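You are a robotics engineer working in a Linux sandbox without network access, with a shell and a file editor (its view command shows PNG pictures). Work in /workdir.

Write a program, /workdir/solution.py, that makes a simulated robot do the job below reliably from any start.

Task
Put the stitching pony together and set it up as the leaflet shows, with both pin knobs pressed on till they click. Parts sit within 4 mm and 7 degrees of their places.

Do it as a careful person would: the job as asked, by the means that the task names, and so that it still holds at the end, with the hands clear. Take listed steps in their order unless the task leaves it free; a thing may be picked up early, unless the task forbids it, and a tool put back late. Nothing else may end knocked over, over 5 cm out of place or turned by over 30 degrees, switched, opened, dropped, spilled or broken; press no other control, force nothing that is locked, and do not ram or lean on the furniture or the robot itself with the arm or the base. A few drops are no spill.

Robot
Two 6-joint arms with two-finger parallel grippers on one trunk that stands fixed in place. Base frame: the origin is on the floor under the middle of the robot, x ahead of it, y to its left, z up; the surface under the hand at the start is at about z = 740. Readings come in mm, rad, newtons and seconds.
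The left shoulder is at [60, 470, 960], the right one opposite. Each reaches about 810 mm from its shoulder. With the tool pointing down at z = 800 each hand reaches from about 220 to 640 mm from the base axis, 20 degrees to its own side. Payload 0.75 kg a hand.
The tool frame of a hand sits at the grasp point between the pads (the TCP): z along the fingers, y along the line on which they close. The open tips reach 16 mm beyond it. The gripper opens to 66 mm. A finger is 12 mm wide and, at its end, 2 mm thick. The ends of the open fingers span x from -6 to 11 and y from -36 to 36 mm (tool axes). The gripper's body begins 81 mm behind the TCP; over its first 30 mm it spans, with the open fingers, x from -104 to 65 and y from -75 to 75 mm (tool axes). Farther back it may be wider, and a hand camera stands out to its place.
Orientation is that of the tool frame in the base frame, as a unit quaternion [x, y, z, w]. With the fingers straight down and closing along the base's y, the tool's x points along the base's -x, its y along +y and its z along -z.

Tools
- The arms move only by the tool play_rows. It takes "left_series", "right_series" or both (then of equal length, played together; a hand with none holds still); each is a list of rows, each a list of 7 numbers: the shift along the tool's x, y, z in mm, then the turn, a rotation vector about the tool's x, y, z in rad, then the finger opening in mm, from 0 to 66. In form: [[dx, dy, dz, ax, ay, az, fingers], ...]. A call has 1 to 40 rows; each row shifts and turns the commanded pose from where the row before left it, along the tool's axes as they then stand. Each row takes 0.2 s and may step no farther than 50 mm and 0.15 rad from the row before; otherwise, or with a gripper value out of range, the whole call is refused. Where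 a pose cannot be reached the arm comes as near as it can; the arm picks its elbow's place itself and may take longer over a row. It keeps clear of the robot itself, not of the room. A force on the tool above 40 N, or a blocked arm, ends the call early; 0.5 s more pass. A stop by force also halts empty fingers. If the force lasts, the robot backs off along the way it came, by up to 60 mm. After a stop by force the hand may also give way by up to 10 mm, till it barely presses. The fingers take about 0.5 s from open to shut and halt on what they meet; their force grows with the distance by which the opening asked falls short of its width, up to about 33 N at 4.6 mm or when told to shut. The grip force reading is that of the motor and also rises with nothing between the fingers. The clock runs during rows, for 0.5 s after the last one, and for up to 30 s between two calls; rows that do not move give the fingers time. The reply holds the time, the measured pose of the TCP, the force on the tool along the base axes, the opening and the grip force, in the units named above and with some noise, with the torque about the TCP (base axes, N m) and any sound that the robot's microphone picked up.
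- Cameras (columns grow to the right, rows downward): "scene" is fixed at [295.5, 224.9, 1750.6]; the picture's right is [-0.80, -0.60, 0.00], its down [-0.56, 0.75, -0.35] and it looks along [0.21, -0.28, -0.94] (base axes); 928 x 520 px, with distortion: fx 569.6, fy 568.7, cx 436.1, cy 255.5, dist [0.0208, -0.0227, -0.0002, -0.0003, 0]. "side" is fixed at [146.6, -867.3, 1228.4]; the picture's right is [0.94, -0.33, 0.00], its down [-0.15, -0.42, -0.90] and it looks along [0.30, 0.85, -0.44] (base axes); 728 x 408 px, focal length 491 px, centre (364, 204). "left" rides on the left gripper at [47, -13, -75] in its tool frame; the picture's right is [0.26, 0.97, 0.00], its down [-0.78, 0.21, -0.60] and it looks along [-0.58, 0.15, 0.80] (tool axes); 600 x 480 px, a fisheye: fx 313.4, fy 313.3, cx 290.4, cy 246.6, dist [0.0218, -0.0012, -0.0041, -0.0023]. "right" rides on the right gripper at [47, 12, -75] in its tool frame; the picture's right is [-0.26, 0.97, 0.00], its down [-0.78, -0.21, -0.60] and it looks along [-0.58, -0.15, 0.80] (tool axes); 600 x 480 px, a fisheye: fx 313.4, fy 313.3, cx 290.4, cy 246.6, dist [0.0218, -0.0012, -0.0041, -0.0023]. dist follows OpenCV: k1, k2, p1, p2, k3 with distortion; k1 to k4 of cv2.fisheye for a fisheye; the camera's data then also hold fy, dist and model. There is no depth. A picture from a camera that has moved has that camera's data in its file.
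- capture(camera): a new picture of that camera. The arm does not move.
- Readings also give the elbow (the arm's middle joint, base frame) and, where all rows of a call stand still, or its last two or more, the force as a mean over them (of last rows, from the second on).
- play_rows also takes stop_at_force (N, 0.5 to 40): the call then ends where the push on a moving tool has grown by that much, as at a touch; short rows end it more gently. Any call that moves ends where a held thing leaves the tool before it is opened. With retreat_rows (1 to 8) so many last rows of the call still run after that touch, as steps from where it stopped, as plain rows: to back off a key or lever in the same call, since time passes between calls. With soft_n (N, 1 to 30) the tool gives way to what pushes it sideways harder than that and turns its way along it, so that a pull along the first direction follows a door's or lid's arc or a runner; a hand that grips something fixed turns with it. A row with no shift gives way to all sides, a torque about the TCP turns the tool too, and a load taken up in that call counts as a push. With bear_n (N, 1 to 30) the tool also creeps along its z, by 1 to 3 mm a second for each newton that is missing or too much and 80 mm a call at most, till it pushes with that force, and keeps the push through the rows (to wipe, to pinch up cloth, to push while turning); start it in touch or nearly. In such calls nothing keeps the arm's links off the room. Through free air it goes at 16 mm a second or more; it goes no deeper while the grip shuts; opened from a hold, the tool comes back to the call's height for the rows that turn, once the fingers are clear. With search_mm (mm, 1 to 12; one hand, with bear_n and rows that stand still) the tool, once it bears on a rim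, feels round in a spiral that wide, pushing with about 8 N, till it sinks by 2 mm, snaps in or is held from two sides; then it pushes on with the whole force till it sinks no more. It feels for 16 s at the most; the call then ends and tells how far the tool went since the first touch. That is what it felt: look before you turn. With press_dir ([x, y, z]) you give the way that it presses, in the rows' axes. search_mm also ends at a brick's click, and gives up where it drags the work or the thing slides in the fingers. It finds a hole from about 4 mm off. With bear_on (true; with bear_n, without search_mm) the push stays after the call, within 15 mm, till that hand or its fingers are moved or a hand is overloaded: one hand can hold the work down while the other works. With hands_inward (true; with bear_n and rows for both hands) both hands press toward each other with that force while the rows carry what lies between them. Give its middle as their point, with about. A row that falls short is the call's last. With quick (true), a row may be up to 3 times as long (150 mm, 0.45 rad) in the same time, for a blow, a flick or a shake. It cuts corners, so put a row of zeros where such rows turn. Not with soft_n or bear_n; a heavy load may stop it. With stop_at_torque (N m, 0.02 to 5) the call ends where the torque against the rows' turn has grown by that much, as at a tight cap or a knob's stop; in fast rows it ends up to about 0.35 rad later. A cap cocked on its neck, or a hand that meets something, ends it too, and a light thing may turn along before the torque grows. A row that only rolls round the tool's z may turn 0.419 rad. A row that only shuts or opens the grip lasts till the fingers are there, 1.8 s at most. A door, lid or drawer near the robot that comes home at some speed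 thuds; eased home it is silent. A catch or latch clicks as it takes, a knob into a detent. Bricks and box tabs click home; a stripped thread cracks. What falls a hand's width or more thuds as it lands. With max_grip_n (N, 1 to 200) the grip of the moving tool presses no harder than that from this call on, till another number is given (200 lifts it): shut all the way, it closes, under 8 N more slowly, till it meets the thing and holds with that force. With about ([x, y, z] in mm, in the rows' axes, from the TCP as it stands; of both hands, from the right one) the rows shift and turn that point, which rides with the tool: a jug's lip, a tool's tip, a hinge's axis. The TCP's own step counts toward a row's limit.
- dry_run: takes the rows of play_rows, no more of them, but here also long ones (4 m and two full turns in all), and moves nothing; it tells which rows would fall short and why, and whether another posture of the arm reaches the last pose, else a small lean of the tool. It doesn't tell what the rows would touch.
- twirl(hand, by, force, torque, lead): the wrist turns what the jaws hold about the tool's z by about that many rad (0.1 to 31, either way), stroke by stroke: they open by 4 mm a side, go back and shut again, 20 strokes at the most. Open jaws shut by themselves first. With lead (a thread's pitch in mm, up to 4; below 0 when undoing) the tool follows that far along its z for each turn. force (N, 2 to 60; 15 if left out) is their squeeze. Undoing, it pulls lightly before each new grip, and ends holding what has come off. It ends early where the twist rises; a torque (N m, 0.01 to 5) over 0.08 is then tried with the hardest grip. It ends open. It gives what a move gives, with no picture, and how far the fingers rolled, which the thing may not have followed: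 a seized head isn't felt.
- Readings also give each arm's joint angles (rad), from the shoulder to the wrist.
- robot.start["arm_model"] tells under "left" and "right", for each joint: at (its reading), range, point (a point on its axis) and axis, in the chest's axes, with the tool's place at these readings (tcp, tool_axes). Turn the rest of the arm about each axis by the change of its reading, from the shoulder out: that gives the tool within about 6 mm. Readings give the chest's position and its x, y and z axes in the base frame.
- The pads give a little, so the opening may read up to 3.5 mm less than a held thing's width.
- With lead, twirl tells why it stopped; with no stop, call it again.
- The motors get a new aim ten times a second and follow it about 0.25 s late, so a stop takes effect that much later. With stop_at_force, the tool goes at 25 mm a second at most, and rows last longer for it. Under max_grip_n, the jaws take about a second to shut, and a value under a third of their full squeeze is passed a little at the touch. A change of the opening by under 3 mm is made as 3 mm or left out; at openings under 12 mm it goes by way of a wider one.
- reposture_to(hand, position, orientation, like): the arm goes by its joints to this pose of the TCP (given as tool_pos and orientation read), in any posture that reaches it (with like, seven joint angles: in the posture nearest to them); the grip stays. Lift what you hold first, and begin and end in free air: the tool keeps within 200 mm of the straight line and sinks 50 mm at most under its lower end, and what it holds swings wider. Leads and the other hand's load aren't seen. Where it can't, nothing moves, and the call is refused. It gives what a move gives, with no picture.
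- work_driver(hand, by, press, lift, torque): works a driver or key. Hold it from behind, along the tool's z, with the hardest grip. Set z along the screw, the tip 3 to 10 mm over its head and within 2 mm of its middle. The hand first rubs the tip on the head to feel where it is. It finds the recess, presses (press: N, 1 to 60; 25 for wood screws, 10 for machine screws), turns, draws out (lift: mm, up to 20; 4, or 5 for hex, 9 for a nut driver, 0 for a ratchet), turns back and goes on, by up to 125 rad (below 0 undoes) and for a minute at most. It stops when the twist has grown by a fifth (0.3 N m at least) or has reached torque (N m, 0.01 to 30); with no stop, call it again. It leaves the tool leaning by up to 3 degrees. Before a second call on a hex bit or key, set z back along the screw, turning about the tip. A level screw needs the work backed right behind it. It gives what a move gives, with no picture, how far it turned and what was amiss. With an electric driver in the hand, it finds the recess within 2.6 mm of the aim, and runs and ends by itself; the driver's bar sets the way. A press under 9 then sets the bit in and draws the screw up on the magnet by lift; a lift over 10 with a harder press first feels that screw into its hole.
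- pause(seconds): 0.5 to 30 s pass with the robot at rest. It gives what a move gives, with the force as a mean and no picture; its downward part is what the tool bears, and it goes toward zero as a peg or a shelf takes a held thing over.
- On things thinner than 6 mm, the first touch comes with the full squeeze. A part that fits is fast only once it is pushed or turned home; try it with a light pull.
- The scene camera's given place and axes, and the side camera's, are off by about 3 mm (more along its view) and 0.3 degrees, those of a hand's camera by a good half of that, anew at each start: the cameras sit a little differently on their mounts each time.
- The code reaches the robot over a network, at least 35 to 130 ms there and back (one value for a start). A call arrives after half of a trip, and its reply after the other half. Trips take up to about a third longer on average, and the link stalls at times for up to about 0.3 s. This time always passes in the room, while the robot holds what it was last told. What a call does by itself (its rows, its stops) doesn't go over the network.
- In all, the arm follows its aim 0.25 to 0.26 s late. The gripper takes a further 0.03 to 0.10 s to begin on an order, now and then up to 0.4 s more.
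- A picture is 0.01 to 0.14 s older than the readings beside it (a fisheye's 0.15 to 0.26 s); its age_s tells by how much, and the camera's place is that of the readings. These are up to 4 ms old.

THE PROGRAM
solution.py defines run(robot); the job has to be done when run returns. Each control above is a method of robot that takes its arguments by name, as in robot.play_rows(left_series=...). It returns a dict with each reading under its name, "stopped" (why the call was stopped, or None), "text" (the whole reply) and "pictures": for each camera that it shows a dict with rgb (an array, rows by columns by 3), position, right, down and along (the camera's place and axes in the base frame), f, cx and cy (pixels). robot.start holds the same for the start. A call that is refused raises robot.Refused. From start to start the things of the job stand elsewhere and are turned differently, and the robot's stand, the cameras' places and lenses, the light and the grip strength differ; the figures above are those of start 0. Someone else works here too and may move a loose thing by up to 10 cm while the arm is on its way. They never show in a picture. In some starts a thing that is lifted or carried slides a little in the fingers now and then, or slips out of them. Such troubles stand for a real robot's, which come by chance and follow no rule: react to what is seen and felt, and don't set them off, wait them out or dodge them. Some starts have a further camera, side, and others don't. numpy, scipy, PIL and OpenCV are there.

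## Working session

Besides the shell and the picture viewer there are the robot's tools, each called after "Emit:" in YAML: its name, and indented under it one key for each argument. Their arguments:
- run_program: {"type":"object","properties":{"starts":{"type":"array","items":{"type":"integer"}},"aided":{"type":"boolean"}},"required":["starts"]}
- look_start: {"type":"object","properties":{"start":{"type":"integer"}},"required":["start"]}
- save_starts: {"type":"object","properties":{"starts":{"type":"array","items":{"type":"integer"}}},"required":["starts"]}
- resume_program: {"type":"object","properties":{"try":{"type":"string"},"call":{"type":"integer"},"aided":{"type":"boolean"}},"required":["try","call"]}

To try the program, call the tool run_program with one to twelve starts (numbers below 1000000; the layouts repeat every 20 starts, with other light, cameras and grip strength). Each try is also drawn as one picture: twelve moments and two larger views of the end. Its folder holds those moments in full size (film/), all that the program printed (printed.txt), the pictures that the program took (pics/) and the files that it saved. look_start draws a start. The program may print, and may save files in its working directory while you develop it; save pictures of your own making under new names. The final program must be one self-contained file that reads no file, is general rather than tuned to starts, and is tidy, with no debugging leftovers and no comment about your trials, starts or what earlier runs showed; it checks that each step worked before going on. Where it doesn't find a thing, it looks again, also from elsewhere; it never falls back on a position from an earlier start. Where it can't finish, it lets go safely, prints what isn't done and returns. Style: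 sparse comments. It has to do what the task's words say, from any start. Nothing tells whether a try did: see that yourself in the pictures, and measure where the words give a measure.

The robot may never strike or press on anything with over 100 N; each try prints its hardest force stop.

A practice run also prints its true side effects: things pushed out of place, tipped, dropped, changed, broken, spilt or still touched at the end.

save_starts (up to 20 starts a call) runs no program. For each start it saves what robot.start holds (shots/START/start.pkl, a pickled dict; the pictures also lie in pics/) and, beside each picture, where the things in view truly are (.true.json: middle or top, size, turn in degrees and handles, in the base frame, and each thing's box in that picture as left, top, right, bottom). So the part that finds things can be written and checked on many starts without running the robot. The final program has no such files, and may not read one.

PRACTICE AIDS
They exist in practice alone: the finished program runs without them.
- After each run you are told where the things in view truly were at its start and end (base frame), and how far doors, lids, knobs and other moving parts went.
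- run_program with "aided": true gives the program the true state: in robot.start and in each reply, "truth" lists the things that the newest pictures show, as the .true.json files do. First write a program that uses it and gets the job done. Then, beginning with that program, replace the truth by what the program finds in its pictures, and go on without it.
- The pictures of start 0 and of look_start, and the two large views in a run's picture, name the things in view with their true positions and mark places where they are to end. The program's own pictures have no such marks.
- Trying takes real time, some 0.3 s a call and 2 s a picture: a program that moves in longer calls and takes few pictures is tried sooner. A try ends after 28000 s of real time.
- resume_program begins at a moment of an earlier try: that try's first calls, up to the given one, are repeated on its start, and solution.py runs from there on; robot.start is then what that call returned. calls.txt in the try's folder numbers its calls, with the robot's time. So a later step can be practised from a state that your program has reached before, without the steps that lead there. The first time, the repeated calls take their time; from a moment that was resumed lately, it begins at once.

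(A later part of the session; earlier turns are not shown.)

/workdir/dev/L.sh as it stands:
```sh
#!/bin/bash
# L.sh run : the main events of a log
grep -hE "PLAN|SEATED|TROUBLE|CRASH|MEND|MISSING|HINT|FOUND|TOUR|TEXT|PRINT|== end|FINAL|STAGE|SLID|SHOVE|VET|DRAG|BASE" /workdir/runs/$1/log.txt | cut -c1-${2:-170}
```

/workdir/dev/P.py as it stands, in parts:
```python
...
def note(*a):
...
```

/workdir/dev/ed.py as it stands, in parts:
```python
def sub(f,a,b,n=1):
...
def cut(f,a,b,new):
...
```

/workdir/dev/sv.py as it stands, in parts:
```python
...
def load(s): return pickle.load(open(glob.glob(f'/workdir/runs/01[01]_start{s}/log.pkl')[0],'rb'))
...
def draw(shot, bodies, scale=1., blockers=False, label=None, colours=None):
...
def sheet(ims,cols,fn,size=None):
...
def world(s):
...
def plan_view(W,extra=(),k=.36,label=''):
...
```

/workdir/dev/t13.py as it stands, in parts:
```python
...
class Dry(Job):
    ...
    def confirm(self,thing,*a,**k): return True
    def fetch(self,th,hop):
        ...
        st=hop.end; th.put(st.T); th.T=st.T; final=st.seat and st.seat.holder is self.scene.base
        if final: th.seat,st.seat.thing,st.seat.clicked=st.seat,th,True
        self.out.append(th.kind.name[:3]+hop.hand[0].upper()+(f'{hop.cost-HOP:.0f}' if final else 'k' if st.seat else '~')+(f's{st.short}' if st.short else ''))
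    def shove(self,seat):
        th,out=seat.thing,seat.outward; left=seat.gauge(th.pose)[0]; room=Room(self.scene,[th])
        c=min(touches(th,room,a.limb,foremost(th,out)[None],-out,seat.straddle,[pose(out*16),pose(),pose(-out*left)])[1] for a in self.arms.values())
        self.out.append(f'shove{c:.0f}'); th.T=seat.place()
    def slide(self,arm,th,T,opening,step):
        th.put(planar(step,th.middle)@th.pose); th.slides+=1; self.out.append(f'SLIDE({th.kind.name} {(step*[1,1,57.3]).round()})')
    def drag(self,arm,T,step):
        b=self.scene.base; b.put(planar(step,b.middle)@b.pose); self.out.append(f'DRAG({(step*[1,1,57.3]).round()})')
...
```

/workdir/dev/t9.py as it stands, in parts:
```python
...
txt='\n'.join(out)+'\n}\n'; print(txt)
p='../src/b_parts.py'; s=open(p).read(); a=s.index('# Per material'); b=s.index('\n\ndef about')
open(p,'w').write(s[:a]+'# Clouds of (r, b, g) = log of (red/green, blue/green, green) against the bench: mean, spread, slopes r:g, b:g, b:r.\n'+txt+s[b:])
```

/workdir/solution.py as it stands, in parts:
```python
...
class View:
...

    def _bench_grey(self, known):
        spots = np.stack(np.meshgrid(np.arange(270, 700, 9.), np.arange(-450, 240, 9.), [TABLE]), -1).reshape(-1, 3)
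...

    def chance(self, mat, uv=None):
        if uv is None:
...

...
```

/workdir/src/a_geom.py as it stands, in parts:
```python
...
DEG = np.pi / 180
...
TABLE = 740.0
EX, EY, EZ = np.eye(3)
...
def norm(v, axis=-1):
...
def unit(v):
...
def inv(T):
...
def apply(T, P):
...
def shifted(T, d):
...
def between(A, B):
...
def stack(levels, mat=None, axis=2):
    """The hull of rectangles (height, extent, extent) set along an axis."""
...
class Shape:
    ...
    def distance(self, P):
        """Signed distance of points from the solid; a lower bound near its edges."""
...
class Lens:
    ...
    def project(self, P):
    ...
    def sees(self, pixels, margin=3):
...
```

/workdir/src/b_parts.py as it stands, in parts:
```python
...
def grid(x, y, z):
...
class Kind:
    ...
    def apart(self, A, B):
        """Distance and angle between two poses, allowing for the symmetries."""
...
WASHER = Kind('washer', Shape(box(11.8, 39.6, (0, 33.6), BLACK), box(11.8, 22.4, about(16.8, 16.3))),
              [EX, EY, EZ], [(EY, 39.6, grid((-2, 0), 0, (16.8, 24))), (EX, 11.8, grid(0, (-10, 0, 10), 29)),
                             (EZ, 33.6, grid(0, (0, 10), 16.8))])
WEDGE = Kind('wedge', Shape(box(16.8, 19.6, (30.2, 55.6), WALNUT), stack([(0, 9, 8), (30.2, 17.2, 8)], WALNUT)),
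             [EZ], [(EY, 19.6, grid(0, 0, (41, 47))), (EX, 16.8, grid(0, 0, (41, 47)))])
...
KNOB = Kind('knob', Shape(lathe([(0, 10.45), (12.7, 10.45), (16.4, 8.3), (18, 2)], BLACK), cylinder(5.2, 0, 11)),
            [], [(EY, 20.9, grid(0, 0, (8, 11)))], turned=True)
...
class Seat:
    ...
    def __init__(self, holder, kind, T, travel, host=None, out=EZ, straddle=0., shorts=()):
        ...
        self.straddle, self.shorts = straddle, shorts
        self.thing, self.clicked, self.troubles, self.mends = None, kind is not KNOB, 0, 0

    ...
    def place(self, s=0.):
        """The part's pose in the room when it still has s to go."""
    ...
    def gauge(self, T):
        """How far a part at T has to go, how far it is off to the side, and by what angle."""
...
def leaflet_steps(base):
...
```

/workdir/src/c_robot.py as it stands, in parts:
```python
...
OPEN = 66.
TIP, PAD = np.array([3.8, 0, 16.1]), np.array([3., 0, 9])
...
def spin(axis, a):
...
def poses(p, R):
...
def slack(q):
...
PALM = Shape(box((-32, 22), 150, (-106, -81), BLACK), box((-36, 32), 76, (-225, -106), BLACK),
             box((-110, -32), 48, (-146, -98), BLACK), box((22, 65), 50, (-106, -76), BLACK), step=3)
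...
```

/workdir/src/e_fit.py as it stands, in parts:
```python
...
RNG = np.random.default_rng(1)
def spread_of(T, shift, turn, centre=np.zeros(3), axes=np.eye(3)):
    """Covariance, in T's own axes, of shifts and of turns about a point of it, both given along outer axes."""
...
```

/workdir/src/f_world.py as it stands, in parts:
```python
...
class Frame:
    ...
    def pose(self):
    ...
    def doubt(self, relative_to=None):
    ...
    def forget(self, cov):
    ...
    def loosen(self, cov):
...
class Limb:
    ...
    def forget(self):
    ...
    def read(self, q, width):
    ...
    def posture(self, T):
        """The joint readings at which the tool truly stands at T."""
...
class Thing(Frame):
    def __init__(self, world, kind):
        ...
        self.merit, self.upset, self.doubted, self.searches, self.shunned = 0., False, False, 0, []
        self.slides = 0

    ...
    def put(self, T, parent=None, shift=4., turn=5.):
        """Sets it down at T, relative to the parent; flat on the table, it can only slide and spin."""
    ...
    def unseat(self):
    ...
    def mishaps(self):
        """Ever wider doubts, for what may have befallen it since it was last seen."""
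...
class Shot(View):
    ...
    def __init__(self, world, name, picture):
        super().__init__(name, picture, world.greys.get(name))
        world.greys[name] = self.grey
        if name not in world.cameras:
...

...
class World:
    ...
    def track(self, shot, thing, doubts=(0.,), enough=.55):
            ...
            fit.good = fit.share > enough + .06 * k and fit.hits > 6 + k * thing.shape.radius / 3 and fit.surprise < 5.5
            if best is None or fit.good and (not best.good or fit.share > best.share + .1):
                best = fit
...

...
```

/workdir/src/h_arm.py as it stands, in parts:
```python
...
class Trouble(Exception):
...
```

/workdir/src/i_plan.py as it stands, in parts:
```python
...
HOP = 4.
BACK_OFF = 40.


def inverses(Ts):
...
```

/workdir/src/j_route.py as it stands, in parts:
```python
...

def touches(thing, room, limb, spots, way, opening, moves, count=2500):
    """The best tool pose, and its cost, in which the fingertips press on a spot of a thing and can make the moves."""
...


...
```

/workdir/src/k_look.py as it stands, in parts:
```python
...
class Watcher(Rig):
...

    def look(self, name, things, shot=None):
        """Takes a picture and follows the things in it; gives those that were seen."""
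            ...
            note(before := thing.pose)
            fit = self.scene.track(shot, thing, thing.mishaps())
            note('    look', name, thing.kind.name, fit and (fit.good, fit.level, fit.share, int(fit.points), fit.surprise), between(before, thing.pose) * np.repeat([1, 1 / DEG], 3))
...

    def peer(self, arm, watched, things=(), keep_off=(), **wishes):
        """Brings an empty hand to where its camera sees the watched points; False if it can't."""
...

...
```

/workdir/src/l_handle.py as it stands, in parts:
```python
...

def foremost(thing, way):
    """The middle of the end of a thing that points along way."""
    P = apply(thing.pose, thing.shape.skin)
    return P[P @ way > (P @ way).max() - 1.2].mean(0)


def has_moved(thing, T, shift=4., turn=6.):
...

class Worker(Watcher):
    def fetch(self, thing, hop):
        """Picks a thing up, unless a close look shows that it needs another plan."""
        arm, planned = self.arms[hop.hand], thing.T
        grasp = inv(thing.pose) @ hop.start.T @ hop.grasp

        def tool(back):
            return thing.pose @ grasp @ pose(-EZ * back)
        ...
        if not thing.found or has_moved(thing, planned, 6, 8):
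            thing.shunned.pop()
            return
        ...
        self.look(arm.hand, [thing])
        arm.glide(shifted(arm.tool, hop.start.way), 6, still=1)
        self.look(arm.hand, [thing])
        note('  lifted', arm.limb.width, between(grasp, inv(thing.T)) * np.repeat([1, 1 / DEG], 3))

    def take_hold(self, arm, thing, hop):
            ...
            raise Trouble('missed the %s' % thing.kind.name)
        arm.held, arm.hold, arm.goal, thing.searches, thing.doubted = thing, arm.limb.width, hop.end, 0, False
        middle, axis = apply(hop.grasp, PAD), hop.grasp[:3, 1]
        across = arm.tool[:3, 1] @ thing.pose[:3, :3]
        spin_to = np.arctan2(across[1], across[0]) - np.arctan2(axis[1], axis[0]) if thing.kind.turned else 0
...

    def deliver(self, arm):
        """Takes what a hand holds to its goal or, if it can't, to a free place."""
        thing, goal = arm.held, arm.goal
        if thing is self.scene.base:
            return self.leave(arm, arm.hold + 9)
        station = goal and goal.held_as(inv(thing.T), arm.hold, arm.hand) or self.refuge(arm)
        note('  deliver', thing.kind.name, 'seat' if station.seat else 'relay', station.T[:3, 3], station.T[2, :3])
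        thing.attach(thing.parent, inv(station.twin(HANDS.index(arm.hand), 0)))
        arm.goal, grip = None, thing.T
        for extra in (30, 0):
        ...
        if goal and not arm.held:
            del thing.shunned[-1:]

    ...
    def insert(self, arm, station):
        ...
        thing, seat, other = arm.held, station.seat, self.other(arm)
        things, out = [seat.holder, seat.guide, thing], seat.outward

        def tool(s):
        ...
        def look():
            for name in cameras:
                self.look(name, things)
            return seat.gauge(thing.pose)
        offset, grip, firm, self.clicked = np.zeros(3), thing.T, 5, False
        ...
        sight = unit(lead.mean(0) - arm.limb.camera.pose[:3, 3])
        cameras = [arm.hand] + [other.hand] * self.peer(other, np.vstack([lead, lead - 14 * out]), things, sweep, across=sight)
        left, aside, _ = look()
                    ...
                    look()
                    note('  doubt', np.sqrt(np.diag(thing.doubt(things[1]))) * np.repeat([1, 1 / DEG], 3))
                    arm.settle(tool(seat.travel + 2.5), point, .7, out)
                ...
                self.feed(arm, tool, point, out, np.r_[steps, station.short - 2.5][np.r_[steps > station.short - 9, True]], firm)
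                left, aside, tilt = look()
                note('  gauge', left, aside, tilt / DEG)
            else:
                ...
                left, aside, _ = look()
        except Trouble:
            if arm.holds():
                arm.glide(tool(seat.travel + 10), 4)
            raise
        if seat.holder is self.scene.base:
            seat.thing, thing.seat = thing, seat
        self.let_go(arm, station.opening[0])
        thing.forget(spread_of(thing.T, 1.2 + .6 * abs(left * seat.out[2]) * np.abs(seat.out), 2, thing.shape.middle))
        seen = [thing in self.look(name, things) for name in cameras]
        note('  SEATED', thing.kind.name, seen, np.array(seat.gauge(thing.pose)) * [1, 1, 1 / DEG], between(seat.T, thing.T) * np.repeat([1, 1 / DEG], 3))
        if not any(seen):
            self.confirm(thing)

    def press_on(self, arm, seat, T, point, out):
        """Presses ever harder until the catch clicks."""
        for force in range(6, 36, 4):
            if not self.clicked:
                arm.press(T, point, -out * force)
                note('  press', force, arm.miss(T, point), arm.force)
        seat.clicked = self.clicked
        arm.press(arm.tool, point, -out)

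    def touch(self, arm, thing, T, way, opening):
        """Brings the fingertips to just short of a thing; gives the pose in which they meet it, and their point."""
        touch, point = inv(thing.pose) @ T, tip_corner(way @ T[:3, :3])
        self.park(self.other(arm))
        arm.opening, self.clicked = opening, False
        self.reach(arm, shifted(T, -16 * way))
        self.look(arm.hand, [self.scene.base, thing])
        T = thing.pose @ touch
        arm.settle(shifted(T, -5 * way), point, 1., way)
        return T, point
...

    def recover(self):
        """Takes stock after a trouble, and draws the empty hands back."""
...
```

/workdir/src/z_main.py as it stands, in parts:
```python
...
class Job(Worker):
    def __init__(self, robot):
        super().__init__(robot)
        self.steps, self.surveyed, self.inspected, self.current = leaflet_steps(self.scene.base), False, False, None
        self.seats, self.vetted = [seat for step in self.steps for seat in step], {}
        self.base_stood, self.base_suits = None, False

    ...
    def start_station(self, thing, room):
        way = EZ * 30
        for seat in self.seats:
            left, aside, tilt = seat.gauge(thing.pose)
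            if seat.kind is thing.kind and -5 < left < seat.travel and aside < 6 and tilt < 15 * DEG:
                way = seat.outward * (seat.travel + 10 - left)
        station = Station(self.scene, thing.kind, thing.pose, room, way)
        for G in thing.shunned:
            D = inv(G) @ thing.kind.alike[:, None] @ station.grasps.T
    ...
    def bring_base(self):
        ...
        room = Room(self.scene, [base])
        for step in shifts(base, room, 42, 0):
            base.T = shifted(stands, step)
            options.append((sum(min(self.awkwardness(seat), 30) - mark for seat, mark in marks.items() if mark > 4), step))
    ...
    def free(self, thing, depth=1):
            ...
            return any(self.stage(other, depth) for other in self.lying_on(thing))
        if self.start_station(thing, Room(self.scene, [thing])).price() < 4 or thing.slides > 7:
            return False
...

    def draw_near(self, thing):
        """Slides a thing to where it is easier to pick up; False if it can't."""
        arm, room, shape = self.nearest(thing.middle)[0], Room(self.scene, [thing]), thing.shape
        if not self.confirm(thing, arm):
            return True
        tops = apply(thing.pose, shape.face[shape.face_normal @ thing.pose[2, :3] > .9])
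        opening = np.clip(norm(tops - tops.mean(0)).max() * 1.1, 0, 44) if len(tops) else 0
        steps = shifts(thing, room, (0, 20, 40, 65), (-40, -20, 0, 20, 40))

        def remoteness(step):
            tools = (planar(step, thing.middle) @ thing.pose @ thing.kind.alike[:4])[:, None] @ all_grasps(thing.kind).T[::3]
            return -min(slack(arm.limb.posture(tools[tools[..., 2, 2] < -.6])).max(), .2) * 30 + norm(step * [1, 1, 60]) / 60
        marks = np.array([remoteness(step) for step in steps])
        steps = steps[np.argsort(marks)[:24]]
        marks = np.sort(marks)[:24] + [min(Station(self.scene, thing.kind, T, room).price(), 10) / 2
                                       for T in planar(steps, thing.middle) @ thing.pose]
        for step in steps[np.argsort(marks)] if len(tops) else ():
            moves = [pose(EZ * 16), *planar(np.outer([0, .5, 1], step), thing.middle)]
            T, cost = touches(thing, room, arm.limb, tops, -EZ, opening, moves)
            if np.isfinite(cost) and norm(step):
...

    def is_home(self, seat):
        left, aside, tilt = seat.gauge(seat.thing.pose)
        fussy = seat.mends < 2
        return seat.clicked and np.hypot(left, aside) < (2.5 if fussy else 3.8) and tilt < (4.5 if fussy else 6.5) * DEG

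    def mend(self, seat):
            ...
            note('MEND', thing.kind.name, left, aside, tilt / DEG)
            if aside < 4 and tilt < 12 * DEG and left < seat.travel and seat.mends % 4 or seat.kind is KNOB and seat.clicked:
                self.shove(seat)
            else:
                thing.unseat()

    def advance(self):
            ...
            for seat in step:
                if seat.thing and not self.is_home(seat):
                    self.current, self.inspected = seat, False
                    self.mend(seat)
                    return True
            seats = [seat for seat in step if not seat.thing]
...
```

```bash
cd /workdir/dev
cat > /tmp/e1.py <<'E'
from ed import *
cut('d_view.py','    def _bench_grey','    def chance','''    def _bench_grey(self, usual):
        """The colour of the bench; from picture to picture, little but its brightness changes."""
        spots = grid(np.arange(270, 700, 9.), np.arange(-450, 240, 9.), TABLE)
        uv = self.lens.project(apply(inv(self.nominal), spots))
        uv = uv[self.lens.sees(uv)].astype(int)
        uv = uv[np.unique(uv // 6, axis=0, return_index=True)[1]]
        for c in (self.image[uv[:, 1], uv[:, 0]], self.image[::8, ::8].reshape(-1, 3)):
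            c = c[(c.max(1) < 1.45 * c.min(1)) & (c.min(1) > 35)]
            if usual is not None:
                change = np.log(c / usual)
                c = c[(norm(change - change[:, 1:2]) < .08) & (np.abs(change[:, 1]) < .4)]
            if len(c) > 60:
                c = c[c[:, 1] > .62 * np.percentile(c[:, 1], 85)]
                tint = c / c[:, 1:2]
                return np.median(c[norm(tint - np.median(tint, 0)) <= np.median(norm(tint - np.median(tint, 0)))], 0)
            if usual is not None:
                return usual
        return np.full(3, 140.)

''')
sub('f_world.py','world.greys[name] = self.grey','world.greys.setdefault(name, self.grey)')
sub('f_world.py',"if best is None or fit.good and (not best.good or fit.share > best.share + .1):","if best is None or fit.good and fit.share > best.share + .1 * (best.surprise < 5.5):")
sub('f_world.py',"self.slides = 0","self.nudged = 0")
sub('k_look.py','def look(self, name, things, shot=None):','def look(self, name, things, shot=None, sure=()):')
sub('k_look.py','thing.mishaps())','thing.mishaps()[:1 if thing in sure else None])')
sub('b_parts.py',"self.thing, self.clicked, self.troubles, self.mends = None, kind is not KNOB, 0, 0","self.thing, self.clicked, self.snug, self.troubles, self.mends = None, kind is not KNOB, True, 0, 0")
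sub('l_handle.py','thing.shunned.pop()','del thing.shunned[-1:]')
sub('l_handle.py','''        arm.glide(shifted(arm.tool, hop.start.way), 6, still=1)
        self.look(arm.hand, [thing])
''','''        if thing is self.scene.base:
            arm.glide(shifted(arm.tool, hop.start.way), 6, still=1)
        elif not self.draw(arm, hop.start.way) and hop.start.seat:
            return self.lodge(arm, hop.start, [arm.hand])
        self.look(arm.hand, [thing])
''')
sub('l_handle.py','''    def deliver(self, arm):''','''    def draw(self, arm, shift):
        """Draws the held thing free; False, and back where it was, if it sticks."""
        start = arm.tool
        for T in (shifted(start, unit(shift) * min(14, norm(shift))), shifted(start, shift)):
            arm.glide(T, 6, still=1)
            note('  draw', arm.miss(T, TIP) @ unit(shift))
            if arm.miss(T, TIP) @ unit(shift) < -6:
                arm.glide(start, 4)
                return False
        return True

    def deliver(self, arm):''')
sub('l_handle.py','''        things, out = [seat.holder, seat.guide, thing], seat.outward
''','''        things, out = self.beside(seat) + [thing], seat.outward
''')
sub('l_handle.py','''            for name in cameras:
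                self.look(name, things)
            return seat.gauge(thing.pose)''','''            self.watch(cameras, things)
            return seat.gauge(thing.pose)''')
sub('l_handle.py',"cameras = [arm.hand] + [other.hand] * self.peer(other, np.vstack([lead, lead - 14 * out]), things, sweep, across=sight)",
  "cameras = [other.hand] * self.peer(other, np.vstack([lead, lead - 14 * out]), things, sweep, across=sight) + [arm.hand]")
sub('l_handle.py',"np.sqrt(np.diag(thing.doubt(things[1])))","np.sqrt(np.diag(thing.doubt(seat.guide)))")
sub('l_handle.py','''firm)
                left, aside, tilt = look()''','''firm)
                self.jolt(seat)
                left, aside, tilt = look()''')
cut('l_handle.py','''        except Trouble:
            if arm.holds():''','''    def press_on''','''        except Trouble:
            if not arm.holds() or not self.clicked and self.draw(arm, tool(seat.travel + 10)[:3, 3] - arm.tool[:3, 3]):
                raise
        self.lodge(arm, station, cameras)

    def beside(self, seat):
        """The things that bear on a seat."""
        hosted = [other.thing for other in self.seats if other.thing and other is not seat and seat.host in (other, other.host or 0)]
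        return [seat.holder] + hosted

    def jolt(self, seat):
        """Allows for the things round a seat having given way to a push."""
        for thing in self.beside(seat)[1:]:
            thing.loosen(spread_of(thing.T, .3 + 2 * np.abs(thing.seat.out * [1, 1, 0]), .6, thing.shape.middle))

    def lodge(self, arm, station, cameras):
        """Lets go of a part in its seat, and sees how it sits."""
        thing, seat = arm.held, station.seat
        drop = abs(seat.gauge(thing.pose)[0] * seat.out[2])
        if seat.holder is self.scene.base:
            seat.thing, thing.seat, seat.clicked = thing, seat, seat.clicked or self.clicked
        if seat.kind is WASHER:
            seat.host.snug = False
        self.let_go(arm, station.opening[0])
        thing.forget(spread_of(thing.T, 1.2 + .6 * drop * np.abs(seat.out), 2, thing.shape.middle))
        seen = self.watch(cameras, self.beside(seat) + [thing])
        note('  SEATED', thing.kind.name, thing in seen, np.array(seat.gauge(thing.pose)) * [1, 1, 1 / DEG], between(seat.T, thing.T) * np.repeat([1, 1 / DEG], 3))
        if thing not in seen:
            self.confirm(thing)

''')
sub('l_handle.py',"self.let_go(arm, station.opening[0])\n        thing.forget","self.let_go(arm, min(arm.hold + 1 + 2 * station.spare, OPEN))\n        thing.forget")
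sub('l_handle.py','''        arm.held, arm.hold, arm.goal, thing.searches, thing.doubted = thing, arm.limb.width, hop.end, 0, False
''','''        arm.held, arm.hold, arm.goal, thing.searches, thing.doubted = thing, arm.limb.width, hop.end, 0, False
        self.clicked = False
''')
sub('k_look.py','''    def peer(self''','''    def watch(self, cameras, things):
        """Follows things with several cameras; what one has seen, the next only refines."""
        seen = []
        for name in cameras:
            seen += self.look(name, things, sure=seen)
        return seen

    def peer(self''')
sub('l_handle.py','''def foremost(thing, way):
    """The middle of the end of a thing that points along way."""
    P = apply(thing.pose, thing.shape.skin)
    return P[P @ way > (P @ way).max() - 1.2].mean(0)
''','''def foremost(thing, way):
    """The middle of the end of a thing that points along way."""
    own, P = way @ thing.pose[:3, :3], thing.shape.skin
    reach = P @ (own.round() if np.abs(own).max() > .97 else own)
    return apply(thing.pose, P[reach > reach.max() - 1.2].mean(0))
''')
cut('l_handle.py','    def touch(self','    def recover','''    def touch(self, arm, thing, T, way, opening, gap):
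        """Brings the fingers to a gap short of a thing; gives the pose in which they meet it."""
        touch = inv(thing.pose) @ T
        self.park(self.other(arm))
        arm.opening, self.clicked = opening, False
        self.reach(arm, shifted(T, -gap * way))
        self.look(arm.hand, [self.scene.base, thing])
        return thing.pose @ touch

    def shove(self, seat):
        """Pushes a part home with the fingertips."""
        thing, out = seat.thing, seat.outward
        left, room = max(seat.gauge(thing.pose)[0], 0), Room(self.scene, [thing])
        T, cost, arm = min(((*touches(thing, room, arm.limb, foremost(thing, out), -out, seat.straddle, left), arm)
                            for arm in self.arms.values()), key=lambda option: option[1])
        seat.snug = True
        if np.isinf(cost):
            raise Trouble('no way to push the %s home' % thing.kind.name)
        note('  SHOVE', arm.hand, left, cost, T[:3, 2])
        T, point = self.touch(arm, thing, T, -out, seat.straddle, 16), tip_corner(-out @ T[:3, :3])

        def tool(s):
            return shifted(T, out * (s - left))
        arm.settle(tool(left + 5), point, 1., out)
        self.feed(arm, tool, point, out, np.r_[np.arange(left, 0, -7), -2, -5, -9], 5 + 7 * out[2])
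        if not seat.clicked:
            self.press_on(arm, seat, tool(0), point, out)
        went = np.clip(-arm.miss(T, point) @ out, 0, left)
        thing.T = shifted(thing.T, -seat.out * went)
        thing.loosen(spread_of(thing.T, 1 + 2 * np.abs(seat.out), 1.5, thing.shape.middle))
        arm.glide(tool(left - went + 20), still=1)
        self.look(arm.hand, [self.scene.base, thing])
        note('  SHOVED', np.array(seat.gauge(thing.pose)) * [1, 1, 1 / DEG])
        for other in self.seats:
            if other.host is seat and other.thing:
                other.thing.loosen(spread_of(other.thing.T, 1 + 3 * np.abs(other.out), 2, other.thing.shape.middle))
                self.examine(other.thing)

    def nudge(self, arm, thing, T, shift, end):
        """Pushes or hooks a thing over the table with the side of the fingertips."""
        T = self.touch(arm, thing, T, unit(shift), NUDGE_OPENING, 7)
        arm.settle(shifted(T, -7 * unit(shift)), within=1.5, tries=2)
        arm.glide(shifted(T, shift), 5, still=1)
        note('  nudge', arm.miss(shifted(T, shift), TIP), arm.force)
        arm.glide(shifted(arm.tool, EZ * 30 - 5 * unit(shift)), still=1)
        thing.put(end, None, 6, 8)
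        thing.searches, thing.shunned, thing.nudged = 0, [], thing.nudged + 1
        self.confirm(thing, arm)
        note('  NUDGED', thing.found, thing.middle - apply(end, thing.shape.middle), thing.kind.apart(end, thing.pose)[1] / DEG)

''')
cut('j_route.py','def touches','','''def efforts(room, limb, Ts, shifts, opening, cost, count):
    """Adds to the cost of tool poses that of moving through the shifts; only so many of the best are kept."""
    Q = np.array([limb.posture(poses(Ts[:, :3, 3] + shift, Ts[:, :3, :3])) for shift in shifts])
    cost = cost + strain(Q, -.005).max(0) + 2 * norm(Q[0] - Q[-1])
    best = np.argsort(cost)[:min(np.isfinite(cost).sum(), count)]
    gap = np.zeros(len(Ts))
    if len(best):
        gap[best] = np.min([room.arm_gap(limb, q[best], opening, 8) for q in Q], 0)
    return np.where(gap > 1, cost + (8 - gap) ** 2 / 14, np.inf)


def hand_gap(thing, Ts, opening):
    return np.min([gaps(shape, Us, thing.shape, thing.pose, 8) for shape, Us in finger_poses(Ts, opening) + [(PALM, Ts)]], 0)


def random_turns(count):
    return Rotation.from_quat(RNG.normal(size=(count, 4))).as_matrix()


def touches(thing, room, limb, spot, way, opening, travel):
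    """The best tool pose, and its cost, in which the fingertips press on a spot of a thing and can follow it."""
    R = random_turns(12000)
    R = R[(R[:, :, 2] @ way > .15) & (R[:, 2, 2] < .1)][:2500]
    if opening:
        y = unit(np.cross(way, np.cross(R[:, :, 1], way)))
        x = unit(np.cross(y, R[:, :, 2]))
        R = np.stack([x, y, np.cross(x, y)], -1)
    for aside, a, b in itertools.product((np.eye(3) - np.outer(way, way)) * 2.8, (1, -1), (1, -1)):
        R = R[thing.shape.distance(apply(inv(thing.pose), spot + a * aside + b * R[:, :, 1] * opening / 2 + 3 * way)) < 0]
    if not len(R):
        return None, np.inf
    Ts = poses(spot - (R @ tip_corner(way @ R)[:, :, None])[..., 0], R)
    cost = efforts(room, limb, Ts, np.outer([-16, 0, travel], way), opening, 1.5 * (1 - R[:, :, 2] @ way) ** 2, 150)
    able = np.flatnonzero(np.isfinite(cost))
    gap = hand_gap(thing, pose(-5 * way) @ Ts[able], opening)
    cost[able] += np.where(gap > 1.7, np.maximum(4 - gap, 0) ** 2 / 2, np.inf)
    return Ts[cost.argmin()], cost.min()


def tip_corner(way):
    """The point of the fingertips that leads in a direction given in the tool's axes."""
    return TIP + EX * 5.15 * np.clip(10 * way[..., :1], -1, 1)


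def nudges(thing, room, limb, count=9000):
    """Ways to move a thing over the table with the fingers at its side: tool poses, shifts, costs, and its end poses."""
    shape, T = thing.shape, thing.pose
    k = RNG.integers(len(shape.face), size=count)
    spots, ways = apply(T, shape.face[k]), unit(-shape.face_normal[k] @ T[:3, :3].T * [1, 1, 0] + RNG.normal(size=(count, 3)) * [.2, .2, 0])
    x, z = ways * RNG.choice([1, -1], (count, 1)), unit(RNG.normal(size=(count, 3)) * .6 + unit(thing.middle - limb.origin) - EZ * .7)
    y, shifts = unit(np.cross(z, x) + RNG.normal(size=(count, 3)) * .3), ways * RNG.uniform(20, 70, (count, 1))
    x = unit(np.cross(y, z))
    R = np.stack([x, np.cross(z, x), z], -1)
    Ts = poses(spots - R @ TIP, R)
    fit = (spots[:, 2] > TABLE + 6) & (z[:, 2] < -.4) & (slack(limb.posture(Ts)) > 0)
    for aside in (-6, 6):
        fit[fit] = shape.distance(apply(inv(T), (spots + 5 * ways + aside * np.cross(EZ, ways) + EZ * 6)[fit])) < 0
    Ts, spots, ways, shifts = (a[fit][:700] for a in (Ts, spots, ways, shifts))
    hook = np.zeros(len(Ts))
    for _ in range(7):
        close = np.flatnonzero(hand_gap(thing, Ts, NUDGE_OPENING) < 0)
        Ts[close, :3, 3] -= 4 * ways[close]
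        hook[close] += 4
    cost = np.where(hook < 26, (hook / 18) ** 2, np.inf)
    ends, middle = np.tile(T, (len(Ts), 1, 1)), apply(T, shape.centre)
    lever, gyration = spots - middle, np.mean(norm((apply(T, shape.face) - middle)[:, :2])) ** 2
    for _ in range(5):
        turn = spin(2, np.cross(lever, shifts)[:, 2] / 5 / (gyration + norm(lever[:, :2]) ** 2))
        ends = poses(spots + shifts / 5 - (turn @ spots[:, :, None])[..., 0], turn) @ ends
        spots, lever = spots + shifts / 5, (turn @ lever[:, :, None])[..., 0]
        able = np.flatnonzero(np.isfinite(cost))
        cost[able[~keeps_clear(thing, room, ends[able])]] = np.inf
    cost = efforts(room, limb, Ts, [-7 * ways, 0, shifts / 2, shifts], NUDGE_OPENING, cost, 400)
    return [a[np.isfinite(cost)] for a in (Ts, shifts, cost, ends)]


def keeps_clear(thing, room, Ts):
    """Whether a thing, moved over the table to each of the poses, is clear of the others or no nearer to them than now."""
    gap = room.gap(thing.shape, pose(EZ * 6) @ np.r_[thing.pose[None], Ts], 5)
    return gap[1:] > gap[0] - 1
''')
sub('i_plan.py','BACK_OFF = 40.\n','BACK_OFF = 40.\nNUDGE_OPENING = 8.\n')
sub('z_main.py','''        for step in shifts(base, room, 42, 0):
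''','''        steps = 42 * spin(2, np.arange(12) * np.pi / 6)[:, :, 0]
        for step in (step for step in steps if keeps_clear(base, room, np.array([shifted(stands, step * t) for t in (.3, .6, 1.1)])).all()):
''')
sub('z_main.py','''        way = EZ * 30
        for seat in self.seats:
            left, aside, tilt = seat.gauge(thing.pose)
            if seat.kind is thing.kind and -5 < left < seat.travel and aside < 6 and tilt < 15 * DEG:
                way = seat.outward * (seat.travel + 10 - left)
        station = Station(self.scene, thing.kind, thing.pose, room, way)
''','''        way, within = EZ * 30, None
        for seat in self.seats:
            left, aside, tilt = seat.gauge(thing.pose)
            if seat.kind is thing.kind and not seat.thing and -5 < left < seat.travel and aside < 6 and tilt < 15 * DEG:
                way, within = seat.outward * (seat.travel + 10 - left), seat
        station = Station(self.scene, thing.kind, thing.pose, room, way, seat=within)
''')
sub('z_main.py','thing.slides','thing.nudged')
cut('z_main.py','    def draw_near','    def is_home','''    def draw_near(self, thing):
        """Moves a thing over the table to where it is easier to pick up; False if it can't."""
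        if not self.confirm(thing):
            return True
        room, grasps, options = Room(self.scene, [thing]), (thing.kind.alike[:, None] @ all_grasps(thing.kind).T).reshape(-1, 4, 4), []
        grasps = RNG.permutation(grasps[(thing.pose @ grasps)[:, 2, 2] < -.5])[:150]
        for arm in self.arms.values():
            for T, shift, cost, end in zip(*nudges(thing, room, arm.limb)):
                remote = -max(min(slack(limb.posture(end @ grasps)).max(), .2) for limb in self.scene.limbs.values())
                options.append((30 * remote + cost / 3 + norm(shift) / 80 + RNG.uniform(), arm, T, shift, end))
        options = sorted(options, key=lambda option: option[0])[:30]
        marks = [mark + min(Station(self.scene, thing.kind, end, room).price(), 12) / 2 for mark, *_, end in options]
        if options:
            _, arm, T, shift, end = options[np.argmin(marks)]
            note('NUDGE', thing.kind.name, arm.hand, thing.middle, shift, T[:3, 2], T[2, 3], min(marks), apply(end, thing.shape.middle), thing.kind.apart(end, thing.pose)[1] / DEG)
            self.nudge(arm, thing, T, shift, end)
        return bool(options)

''')
sub('z_main.py',"return seat.clicked and np.hypot","return seat.clicked and seat.snug and np.hypot")
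sub('z_main.py','''            if aside < 4 and tilt < 12 * DEG and left < seat.travel and seat.mends % 4 or seat.kind is KNOB and seat.clicked:
                self.shove(seat)
            else:
                thing.unseat()
''','''            held_fast = seat.kind is KNOB and seat.clicked or any(other.host is seat and other.thing for other in self.seats)
            if seat.kind is WEDGE and seat.mends % 4 == 1:
                seat.host.snug = False
            elif held_fast or aside < 4 and tilt < 14 * DEG and left < seat.travel and seat.mends % 4:
                self.shove(seat)
            else:
                thing.unseat()
''')
sub('z_main.py','''                if seat.thing and not self.is_home(seat):
                    self.current, self.inspected = seat, False
                    self.mend(seat)
''','''                if seat.thing and not self.is_home(seat):
                    self.current, self.inspected = seat, False
                    self.mend(seat) if seat.snug else self.shove(seat)
''')
sub('z_main.py','''        self.steps, self.surveyed, self.inspected, self.current = leaflet_steps(self.scene.base), False, False, None
        self.seats, self.vetted = [seat for step in self.steps for seat in step], {}
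''','''        self.surveyed, self.inspected, self.current, self.vetted = False, False, None, {}
''')
sub('l_handle.py','''class Worker(Watcher):
''','''class Worker(Watcher):
    def __init__(self, robot):
        super().__init__(robot)
        self.steps = leaflet_steps(self.scene.base)
        self.seats = [seat for step in self.steps for seat in step]

''')
sub('/workdir/dev/L.sh','SLID|','NUDGE|')
cut2=open('/workdir/dev/t13.py').read()
i=cut2.index('    def shove'); j=cut2.index('    def dry')
open('/workdir/dev/t13.py','w').write(cut2[:i]+'''    def shove(self,seat):
        th,out=seat.thing,seat.outward; left=seat.gauge(th.pose)[0]; room=Room(self.scene,[th])
        c=min(touches(th,room,a.limb,foremost(th,out),-out,seat.straddle,left)[1] for a in self.arms.values())
        self.out.append(f'shove{c:.0f}'); th.T=seat.place(); seat.snug=True
    def nudge(self,arm,th,T,shift,end):
        self.out.append(f'NUDGE({th.kind.name} {shift.round()} {th.kind.apart(end,th.pose)[1]/DEG:.0f})'); th.put(end); th.nudged+=1
'''+cut2[j:])
sub('/workdir/dev/t13.py',"st.seat,th,True\n","st.seat,th,True\n        if final and th.kind is WASHER: st.seat.host.snug=False\n")
E
python3 /tmp/e1.py && (python3 t13.py 1 4 6 7 > /tmp/o1 2>&1 & python3 t13.py 9 10 17 18 > /tmp/o2 2>&1; wait; cat /tmp/o1 /tmp/o2)
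```

```text
Traceback (most recent call last):
  File "/tmp/e1.py", line 1, in <module>
    from ed import *
ModuleNotFoundError: No module named 'ed'
```

```bash
cd /workdir/dev; cp -r ../src /tmp/src_bak1; PYTHONPATH=. python3 /tmp/e1.py && (python3 t13.py 1 4 6 7 > /tmp/o1 2>&1 & python3 t13.py 9 10 17 18 > /tmp/o2 2>&1; wait; cat /tmp/o1 /tmp/o2)
```

```text
1 41 NUDGE(jaw [50.00 23.00  0.00] 25) wasL~ spaL0 jawL1 jawL~ jawL1 covR3 covR5 draR4 wasL3 shove0 wedL1 reeL0 reeL0 golR1 bluR~ bluL0 knoL2 knoR2 neeL~ neeR0 beeL~ beeR1
4 49 spaL0 jawL0 jawLk jawL1 covR~ covR3 covR~ covL1 draR9s20 shove0 wasR~ wasL2 shove0 wedL1 reeL0 reeL0 bluR~ bluL0 golR~ golL0 knoL1 knoR~ knoL1 neeR3 beeR4
6 40 wasL~ spaL0 jawL1 jawL5 covR~ covL1 covR~ covL1 draR~ draR7s45 shove1 wasL3 shove0 wedL1 reeL0 reeL0 bluL0 golR~ golL0 knoL2 FAIL(no way to place the knob) neeL1 beeR2
7 33 spaL1 jawL5 FAIL(no way to place the jaw) covR1 covR2 draR4 wasL~ wasL3 shove0 wedL1 reeL0 reeL0 golR0 bluR~ bluL0 knoR1 knoR4 neeR0 beeR1
9 50 NUDGE(jaw [-32.00   6.00   0.00] 12) NUDGE(jaw [ 19.00 -10.00  -0.00] 8) NUDGE(jaw [ 46.00 -10.00   0.00] 28) NUDGE(jaw [20.00 30.00  0.00] 3) NUDGE(jaw [-12.00  53.00   0.00] 26) NUDGE(jaw [  1.00 -22.00   0.00] 8) NUDGE(jaw [-26.00  31.00   0.00] 22) NUDGE(jaw [ -7.00 -41.00   0.00] 15) spaL0 jawL~ jawL1 FAIL(no way to place the jaw) covR2 covR~ covL1 draR5 wasR~ wasL4 shove0 wedR~ wedL1 reeL0 reeL0 golR~ golL0 bluR~ bluL0 knoL2 knoR~ knoL1 neeR1 beeR2
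10 35 DRAG(left [-42.00   0.00   0.00]) NUDGE(jaw [10.00 57.00  0.00] 18) NUDGE(jaw [-14.00  46.00   0.00] 23) spaL0 jawL1 jawL4 covR4 covR~ covL5 draR~ draL4 wasL~ wasR4 shove0 wedR1 reeL1 reeR2 bluR0 golR0 knoR1 knoR1 neeL0 beeL2
17 34 DRAG(left [ -0.00 -42.00   0.00]) jawL~ spaL0 jawL1 jawL4 covR~ covL1 NUDGE(cover [ 3.00 27.00  0.00] 11) FAIL(no way to place the cover) draR~ draR10s70 shove1 wasL3 shove0 wedR~ wedL1 reeL0 reeL0 golL1 bluR~ bluL0 knoR~ knoL1 NUDGE(knob [-18.00  16.00  -0.00] 0) FAIL(no way to place the knob) neeR0 beeR2
18 49 NUDGE(beeswax [ 0.00 39.00  0.00] 41) beeR~ spaL0 jawL1 jawLk jawL2 covR1 covR~ covR2 draR4 wasR~ wasL2 shove0 wedR~ wedL1 reeL0 reeL0 bluL0 golR1 knoR2 knoR~ knoL1 neeR0 beeR1
```

```bash
cd /workdir/dev; cat > t22.py <<'E'
from sv import *
import sys
ims=[]
for s in map(int,sys.argv[1:]):
    W=world(s); im=plan_view(W,k=.64,label=s); k=.64
    for y in (470,-470):
        for r in (598,700,760): cv2.circle(im,(int((720-y)*k),int(900*k)),int(r*k),(255,100,0),1)
    ims.append(im)
    for t in W.parts:
        d=min(norm((t.middle-l.origin)[:2]) for l in W.limbs.values())
        if d>650: print(s,t.kind.name,t.middle,round(d),t.pose[2,:3])
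sheet(ims,2,'/workdir/v/a.png')
E
python3 t22.py 6 7 9 17
```

```text
6 cover [624.09 -31.30 751.30] 715 [0.00 0.00 1.00]
6 blue reel [657.34 197.49 764.50] 657 [0.00 0.00 1.00]
6 washer [654.51 114.83 756.80] 693 [-0.00 -0.00  1.00]
6 knob [622.97  31.65 749.00] 714 [-0.00  0.00  1.00]
7 jaw [629.00 -43.49 770.47] 711 [-0.94 -0.00  0.35]
7 knob [613.37 -87.45 749.00] 673 [-0.00  0.00  1.00]
9 jaw [632.32 117.88 753.85] 672 [1.00 0.00 0.00]
9 jaw [716.28 348.00 753.85] 668 [ 1.00 -0.00  0.00]
9 cover [ 705.96 -326.27  751.30] 662 [0.00 0.00 1.00]
9 beeswax [625.75 -89.10 751.70] 682 [-0.00 -0.00 -1.00]
9 knob [ 680.00 -170.32  749.00] 689 [-0.00  0.00  1.00]
17 spacer [739.26 362.65 781.00] 688 [-0.00 -0.00  1.00]
17 cover [ 762.37 -289.82  751.30] 725 [ 0.00 -0.00  1.00]
17 knob [ 701.96 -127.06  749.00] 728 [-0.00  0.00  1.00]
```

View /workdir/v/a.png

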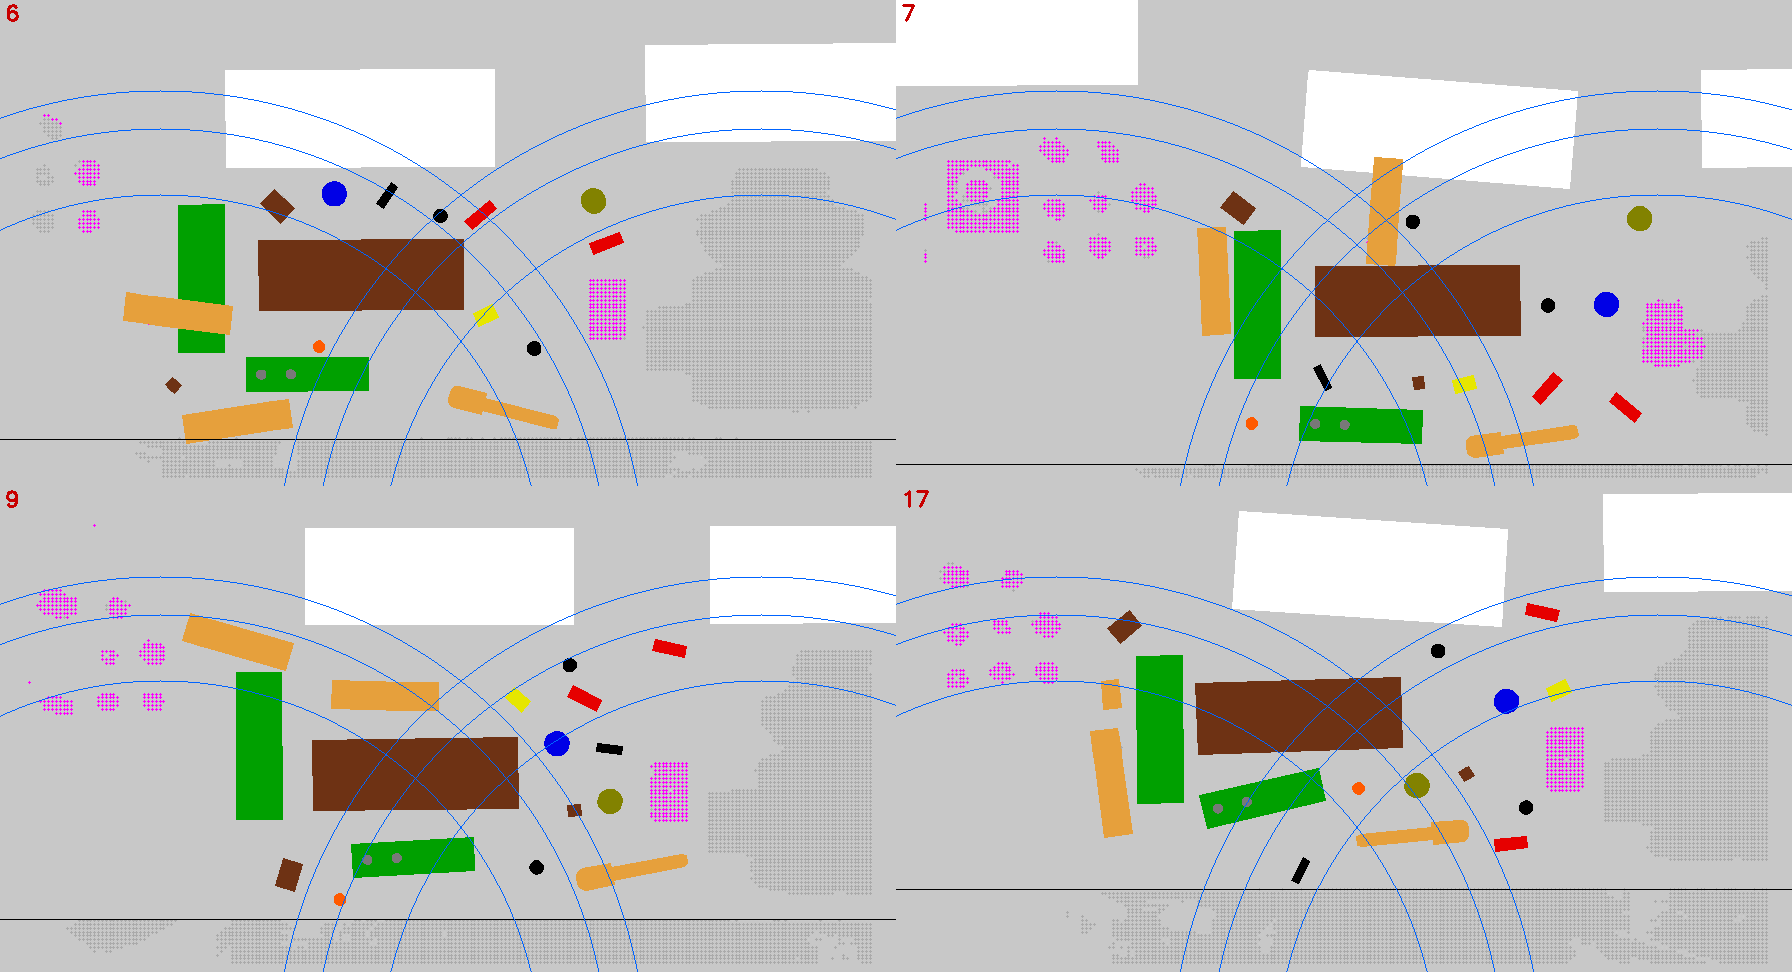

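```bash
cd /workdir; cat src/c_robot.py; python3 - <<'E'
import pickle
s=pickle.load(open('/workdir/shots/0/start.pkl','rb')); print(s['arm_model']['right']['range'])
E
```

```text
# ---------------------------------------------------------------- the robot's build

UPPER_ARM = np.array([59.55, 0, 300])
FOREARM, HAND_LENGTH = 300., 199.7
JOINT_LOW = np.array([-2.6, -1.7, .42, -2.95, .22, -2.95])
JOINT_HIGH = np.array([2.6, 1.225, 2.9, 2.95, 2.05, 2.95])
OPEN = 66.
TIP, PAD = np.array([3.8, 0, 16.1]), np.array([3., 0, 9])
HAND_BALLS = np.array([(0, 0, -48, 76), (-4, 0, -104, 88), (-100, 0, -113, 37)], float)
COMPLIANCE = np.array([2.9, 2.9, 2.4, 9, 9, 9]) * 1e-6


def spin(axis, a):
    R = np.zeros(np.shape(a) + (3, 3))
    i, j = (axis + 1) % 3, (axis + 2) % 3
    R[..., axis, axis], R[..., i, i], R[..., j, j] = 1, np.cos(a), np.cos(a)
    R[..., j, i], R[..., i, j] = np.sin(a), -np.sin(a)
    return R


def poses(p, R):
    T = np.zeros(np.shape(R)[:-2] + (4, 4))
    T[..., :3, :3], T[..., :3, 3], T[..., 3, 3] = R, p, 1
    return T


def links(q):
    """Poses of upper arm, forearm and tool as seen from the shoulder, for any number of postures."""
    a = np.moveaxis(np.asarray(q, float), -1, 0)
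    upper = spin(2, a[0]) @ spin(1, a[1])
    fore = upper @ spin(1, a[2])
    tool = fore @ spin(2, a[3]) @ spin(1, a[4]) @ spin(2, a[5])
    elbow = upper @ UPPER_ARM
    return poses(0, upper), poses(elbow, fore), poses(elbow + fore[..., 2] * FOREARM + tool[..., 2] * HAND_LENGTH, tool)


def posture(T):
    """Joint angles for tool poses seen from the shoulder; out of reach, the elbow comes out straight."""
    x, y, z = np.moveaxis(T[..., :3, 3] - T[..., :3, 2] * HAND_LENGTH, -1, 0)
    upper, lean, r = norm(UPPER_ARM), np.arctan2(UPPER_ARM[0], UPPER_ARM[2]), np.hypot(x, y)
    bend = np.arccos(np.clip((r * r + z * z - upper ** 2 - FOREARM ** 2) / (2 * upper * FOREARM), -1, 1))
    yaw = np.arctan2(y, x)
    lift = np.arctan2(r, z) - np.arctan2(FOREARM * np.sin(bend), upper + FOREARM * np.cos(bend)) - lean
    M = spin(1, -(lift + bend + lean)) @ spin(2, -yaw) @ T[..., :3, :3]
    return np.stack([yaw, lift, bend + lean, np.arctan2(M[..., 1, 2], M[..., 0, 2]),
                     np.arccos(np.clip(M[..., 2, 2], -1, 1)), np.arctan2(M[..., 2, 1], -M[..., 2, 0])], -1)


def slack(q):
    return np.minimum(q - JOINT_LOW, JOINT_HIGH - q).min(-1)


def tool_jacobian(q):
    """Small motion of the tool, in its own axes, for each joint."""
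    upper, fore, tool = links(q)
    wrist = apply(tool, -EZ * HAND_LENGTH)
    axes = np.array([EZ, upper[:3, 1], upper[:3, 1], fore[:3, 2], fore[:3, :3] @ rz(q[3])[:, 1], tool[:3, 2]])
    arms = tool[:3, 3] - np.array([np.zeros(3), np.zeros(3), fore[:3, 3], wrist, wrist, wrist])
    return np.hstack([np.cross(axes, arms) @ tool[:3, :3], axes @ tool[:3, :3]]).T


def trunk_gap(origin, q):
    """How far the hand is from where the robot holds it off its own trunk."""
    tool = links(q)[2]
    P = HAND_BALLS[:, :3] @ tool[..., :3, :3].swapaxes(-1, -2) + tool[..., None, :3, 3] + origin
    ledge = norm(np.maximum(P[..., ::2] - (159, 824), 0)) - HAND_BALLS[:, 3]
    post = np.hypot(norm(P[..., 1, :2] - origin[:2]), np.maximum(P[..., 1, 2] - 834, 0)) - 194
    return np.minimum(ledge.min(-1), post)


def camera_mount(hand):
    side = 1 if hand == 'left' else -1
    along = unit([-.577, side * .1527, .8024])
    down = unit(np.cross(along, [side * .256, .9667, 0]))
    return pose((47.15, -side * 12.45, -75.4), np.c_[np.cross(down, along), down, along])


def finger(side, extra=0.):
    """One finger, grown by extra, with its pad's plane at y = 0."""
    def across(a, b):
        return side * (a - extra), side * (b + extra)
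    blade = stack([(16.1 + extra, (-1.3 - extra, 9 + extra), across(.05, .55)),
                   (-46, (-23 - extra, 20.9 + extra), across(5.9, 29.6))], BLACK)
    return Shape(blade, box((-24 - extra, 27.7 + extra), across(6, 27), (-83, -44 + extra), BLACK))


FINGERS = {side: finger(side) for side in (1, -1)}
FINGER_SHADOWS = {side: finger(side, 2.) for side in (1, -1)}
PALM = Shape(box((-32, 22), 150, (-106, -81), BLACK), box((-36, 32), 76, (-225, -106), BLACK),
             box((-110, -32), 48, (-146, -98), BLACK), box((22, 65), 50, (-106, -76), BLACK), step=3)
UPPER_LINK = Shape(box((-38, 38), 80, (-60, 330), BLACK), box((0, 100), 90, (255, 340), BLACK), step=6)
FORE_LINK = Shape(box(70, 84, (-40, 325), BLACK), step=6)
PLATFORM = Shape(box((-100, 182), 1320, (740, 800), BLACK),
                 *[box(about(60, w), about(y, w), (790, top), BLACK) for y in (-470, 470) for w, top in ((170, 885), (100, 1000))],
                 step=12)
PARK = {'left': np.array([.3, -.6, 1.9, 0, 1.5, 0]), 'right': np.array([-.3, -.6, 1.9, 0, 1.5, 0])}
[[-3.05433, 3.05433], [-1.81514, 1.22173], [0.0, 0.0], [0.03491, 3.10669], [-3.05433, 3.05433], [-1.8326, 2.19911], [-3.05433, 3.05433]]
```

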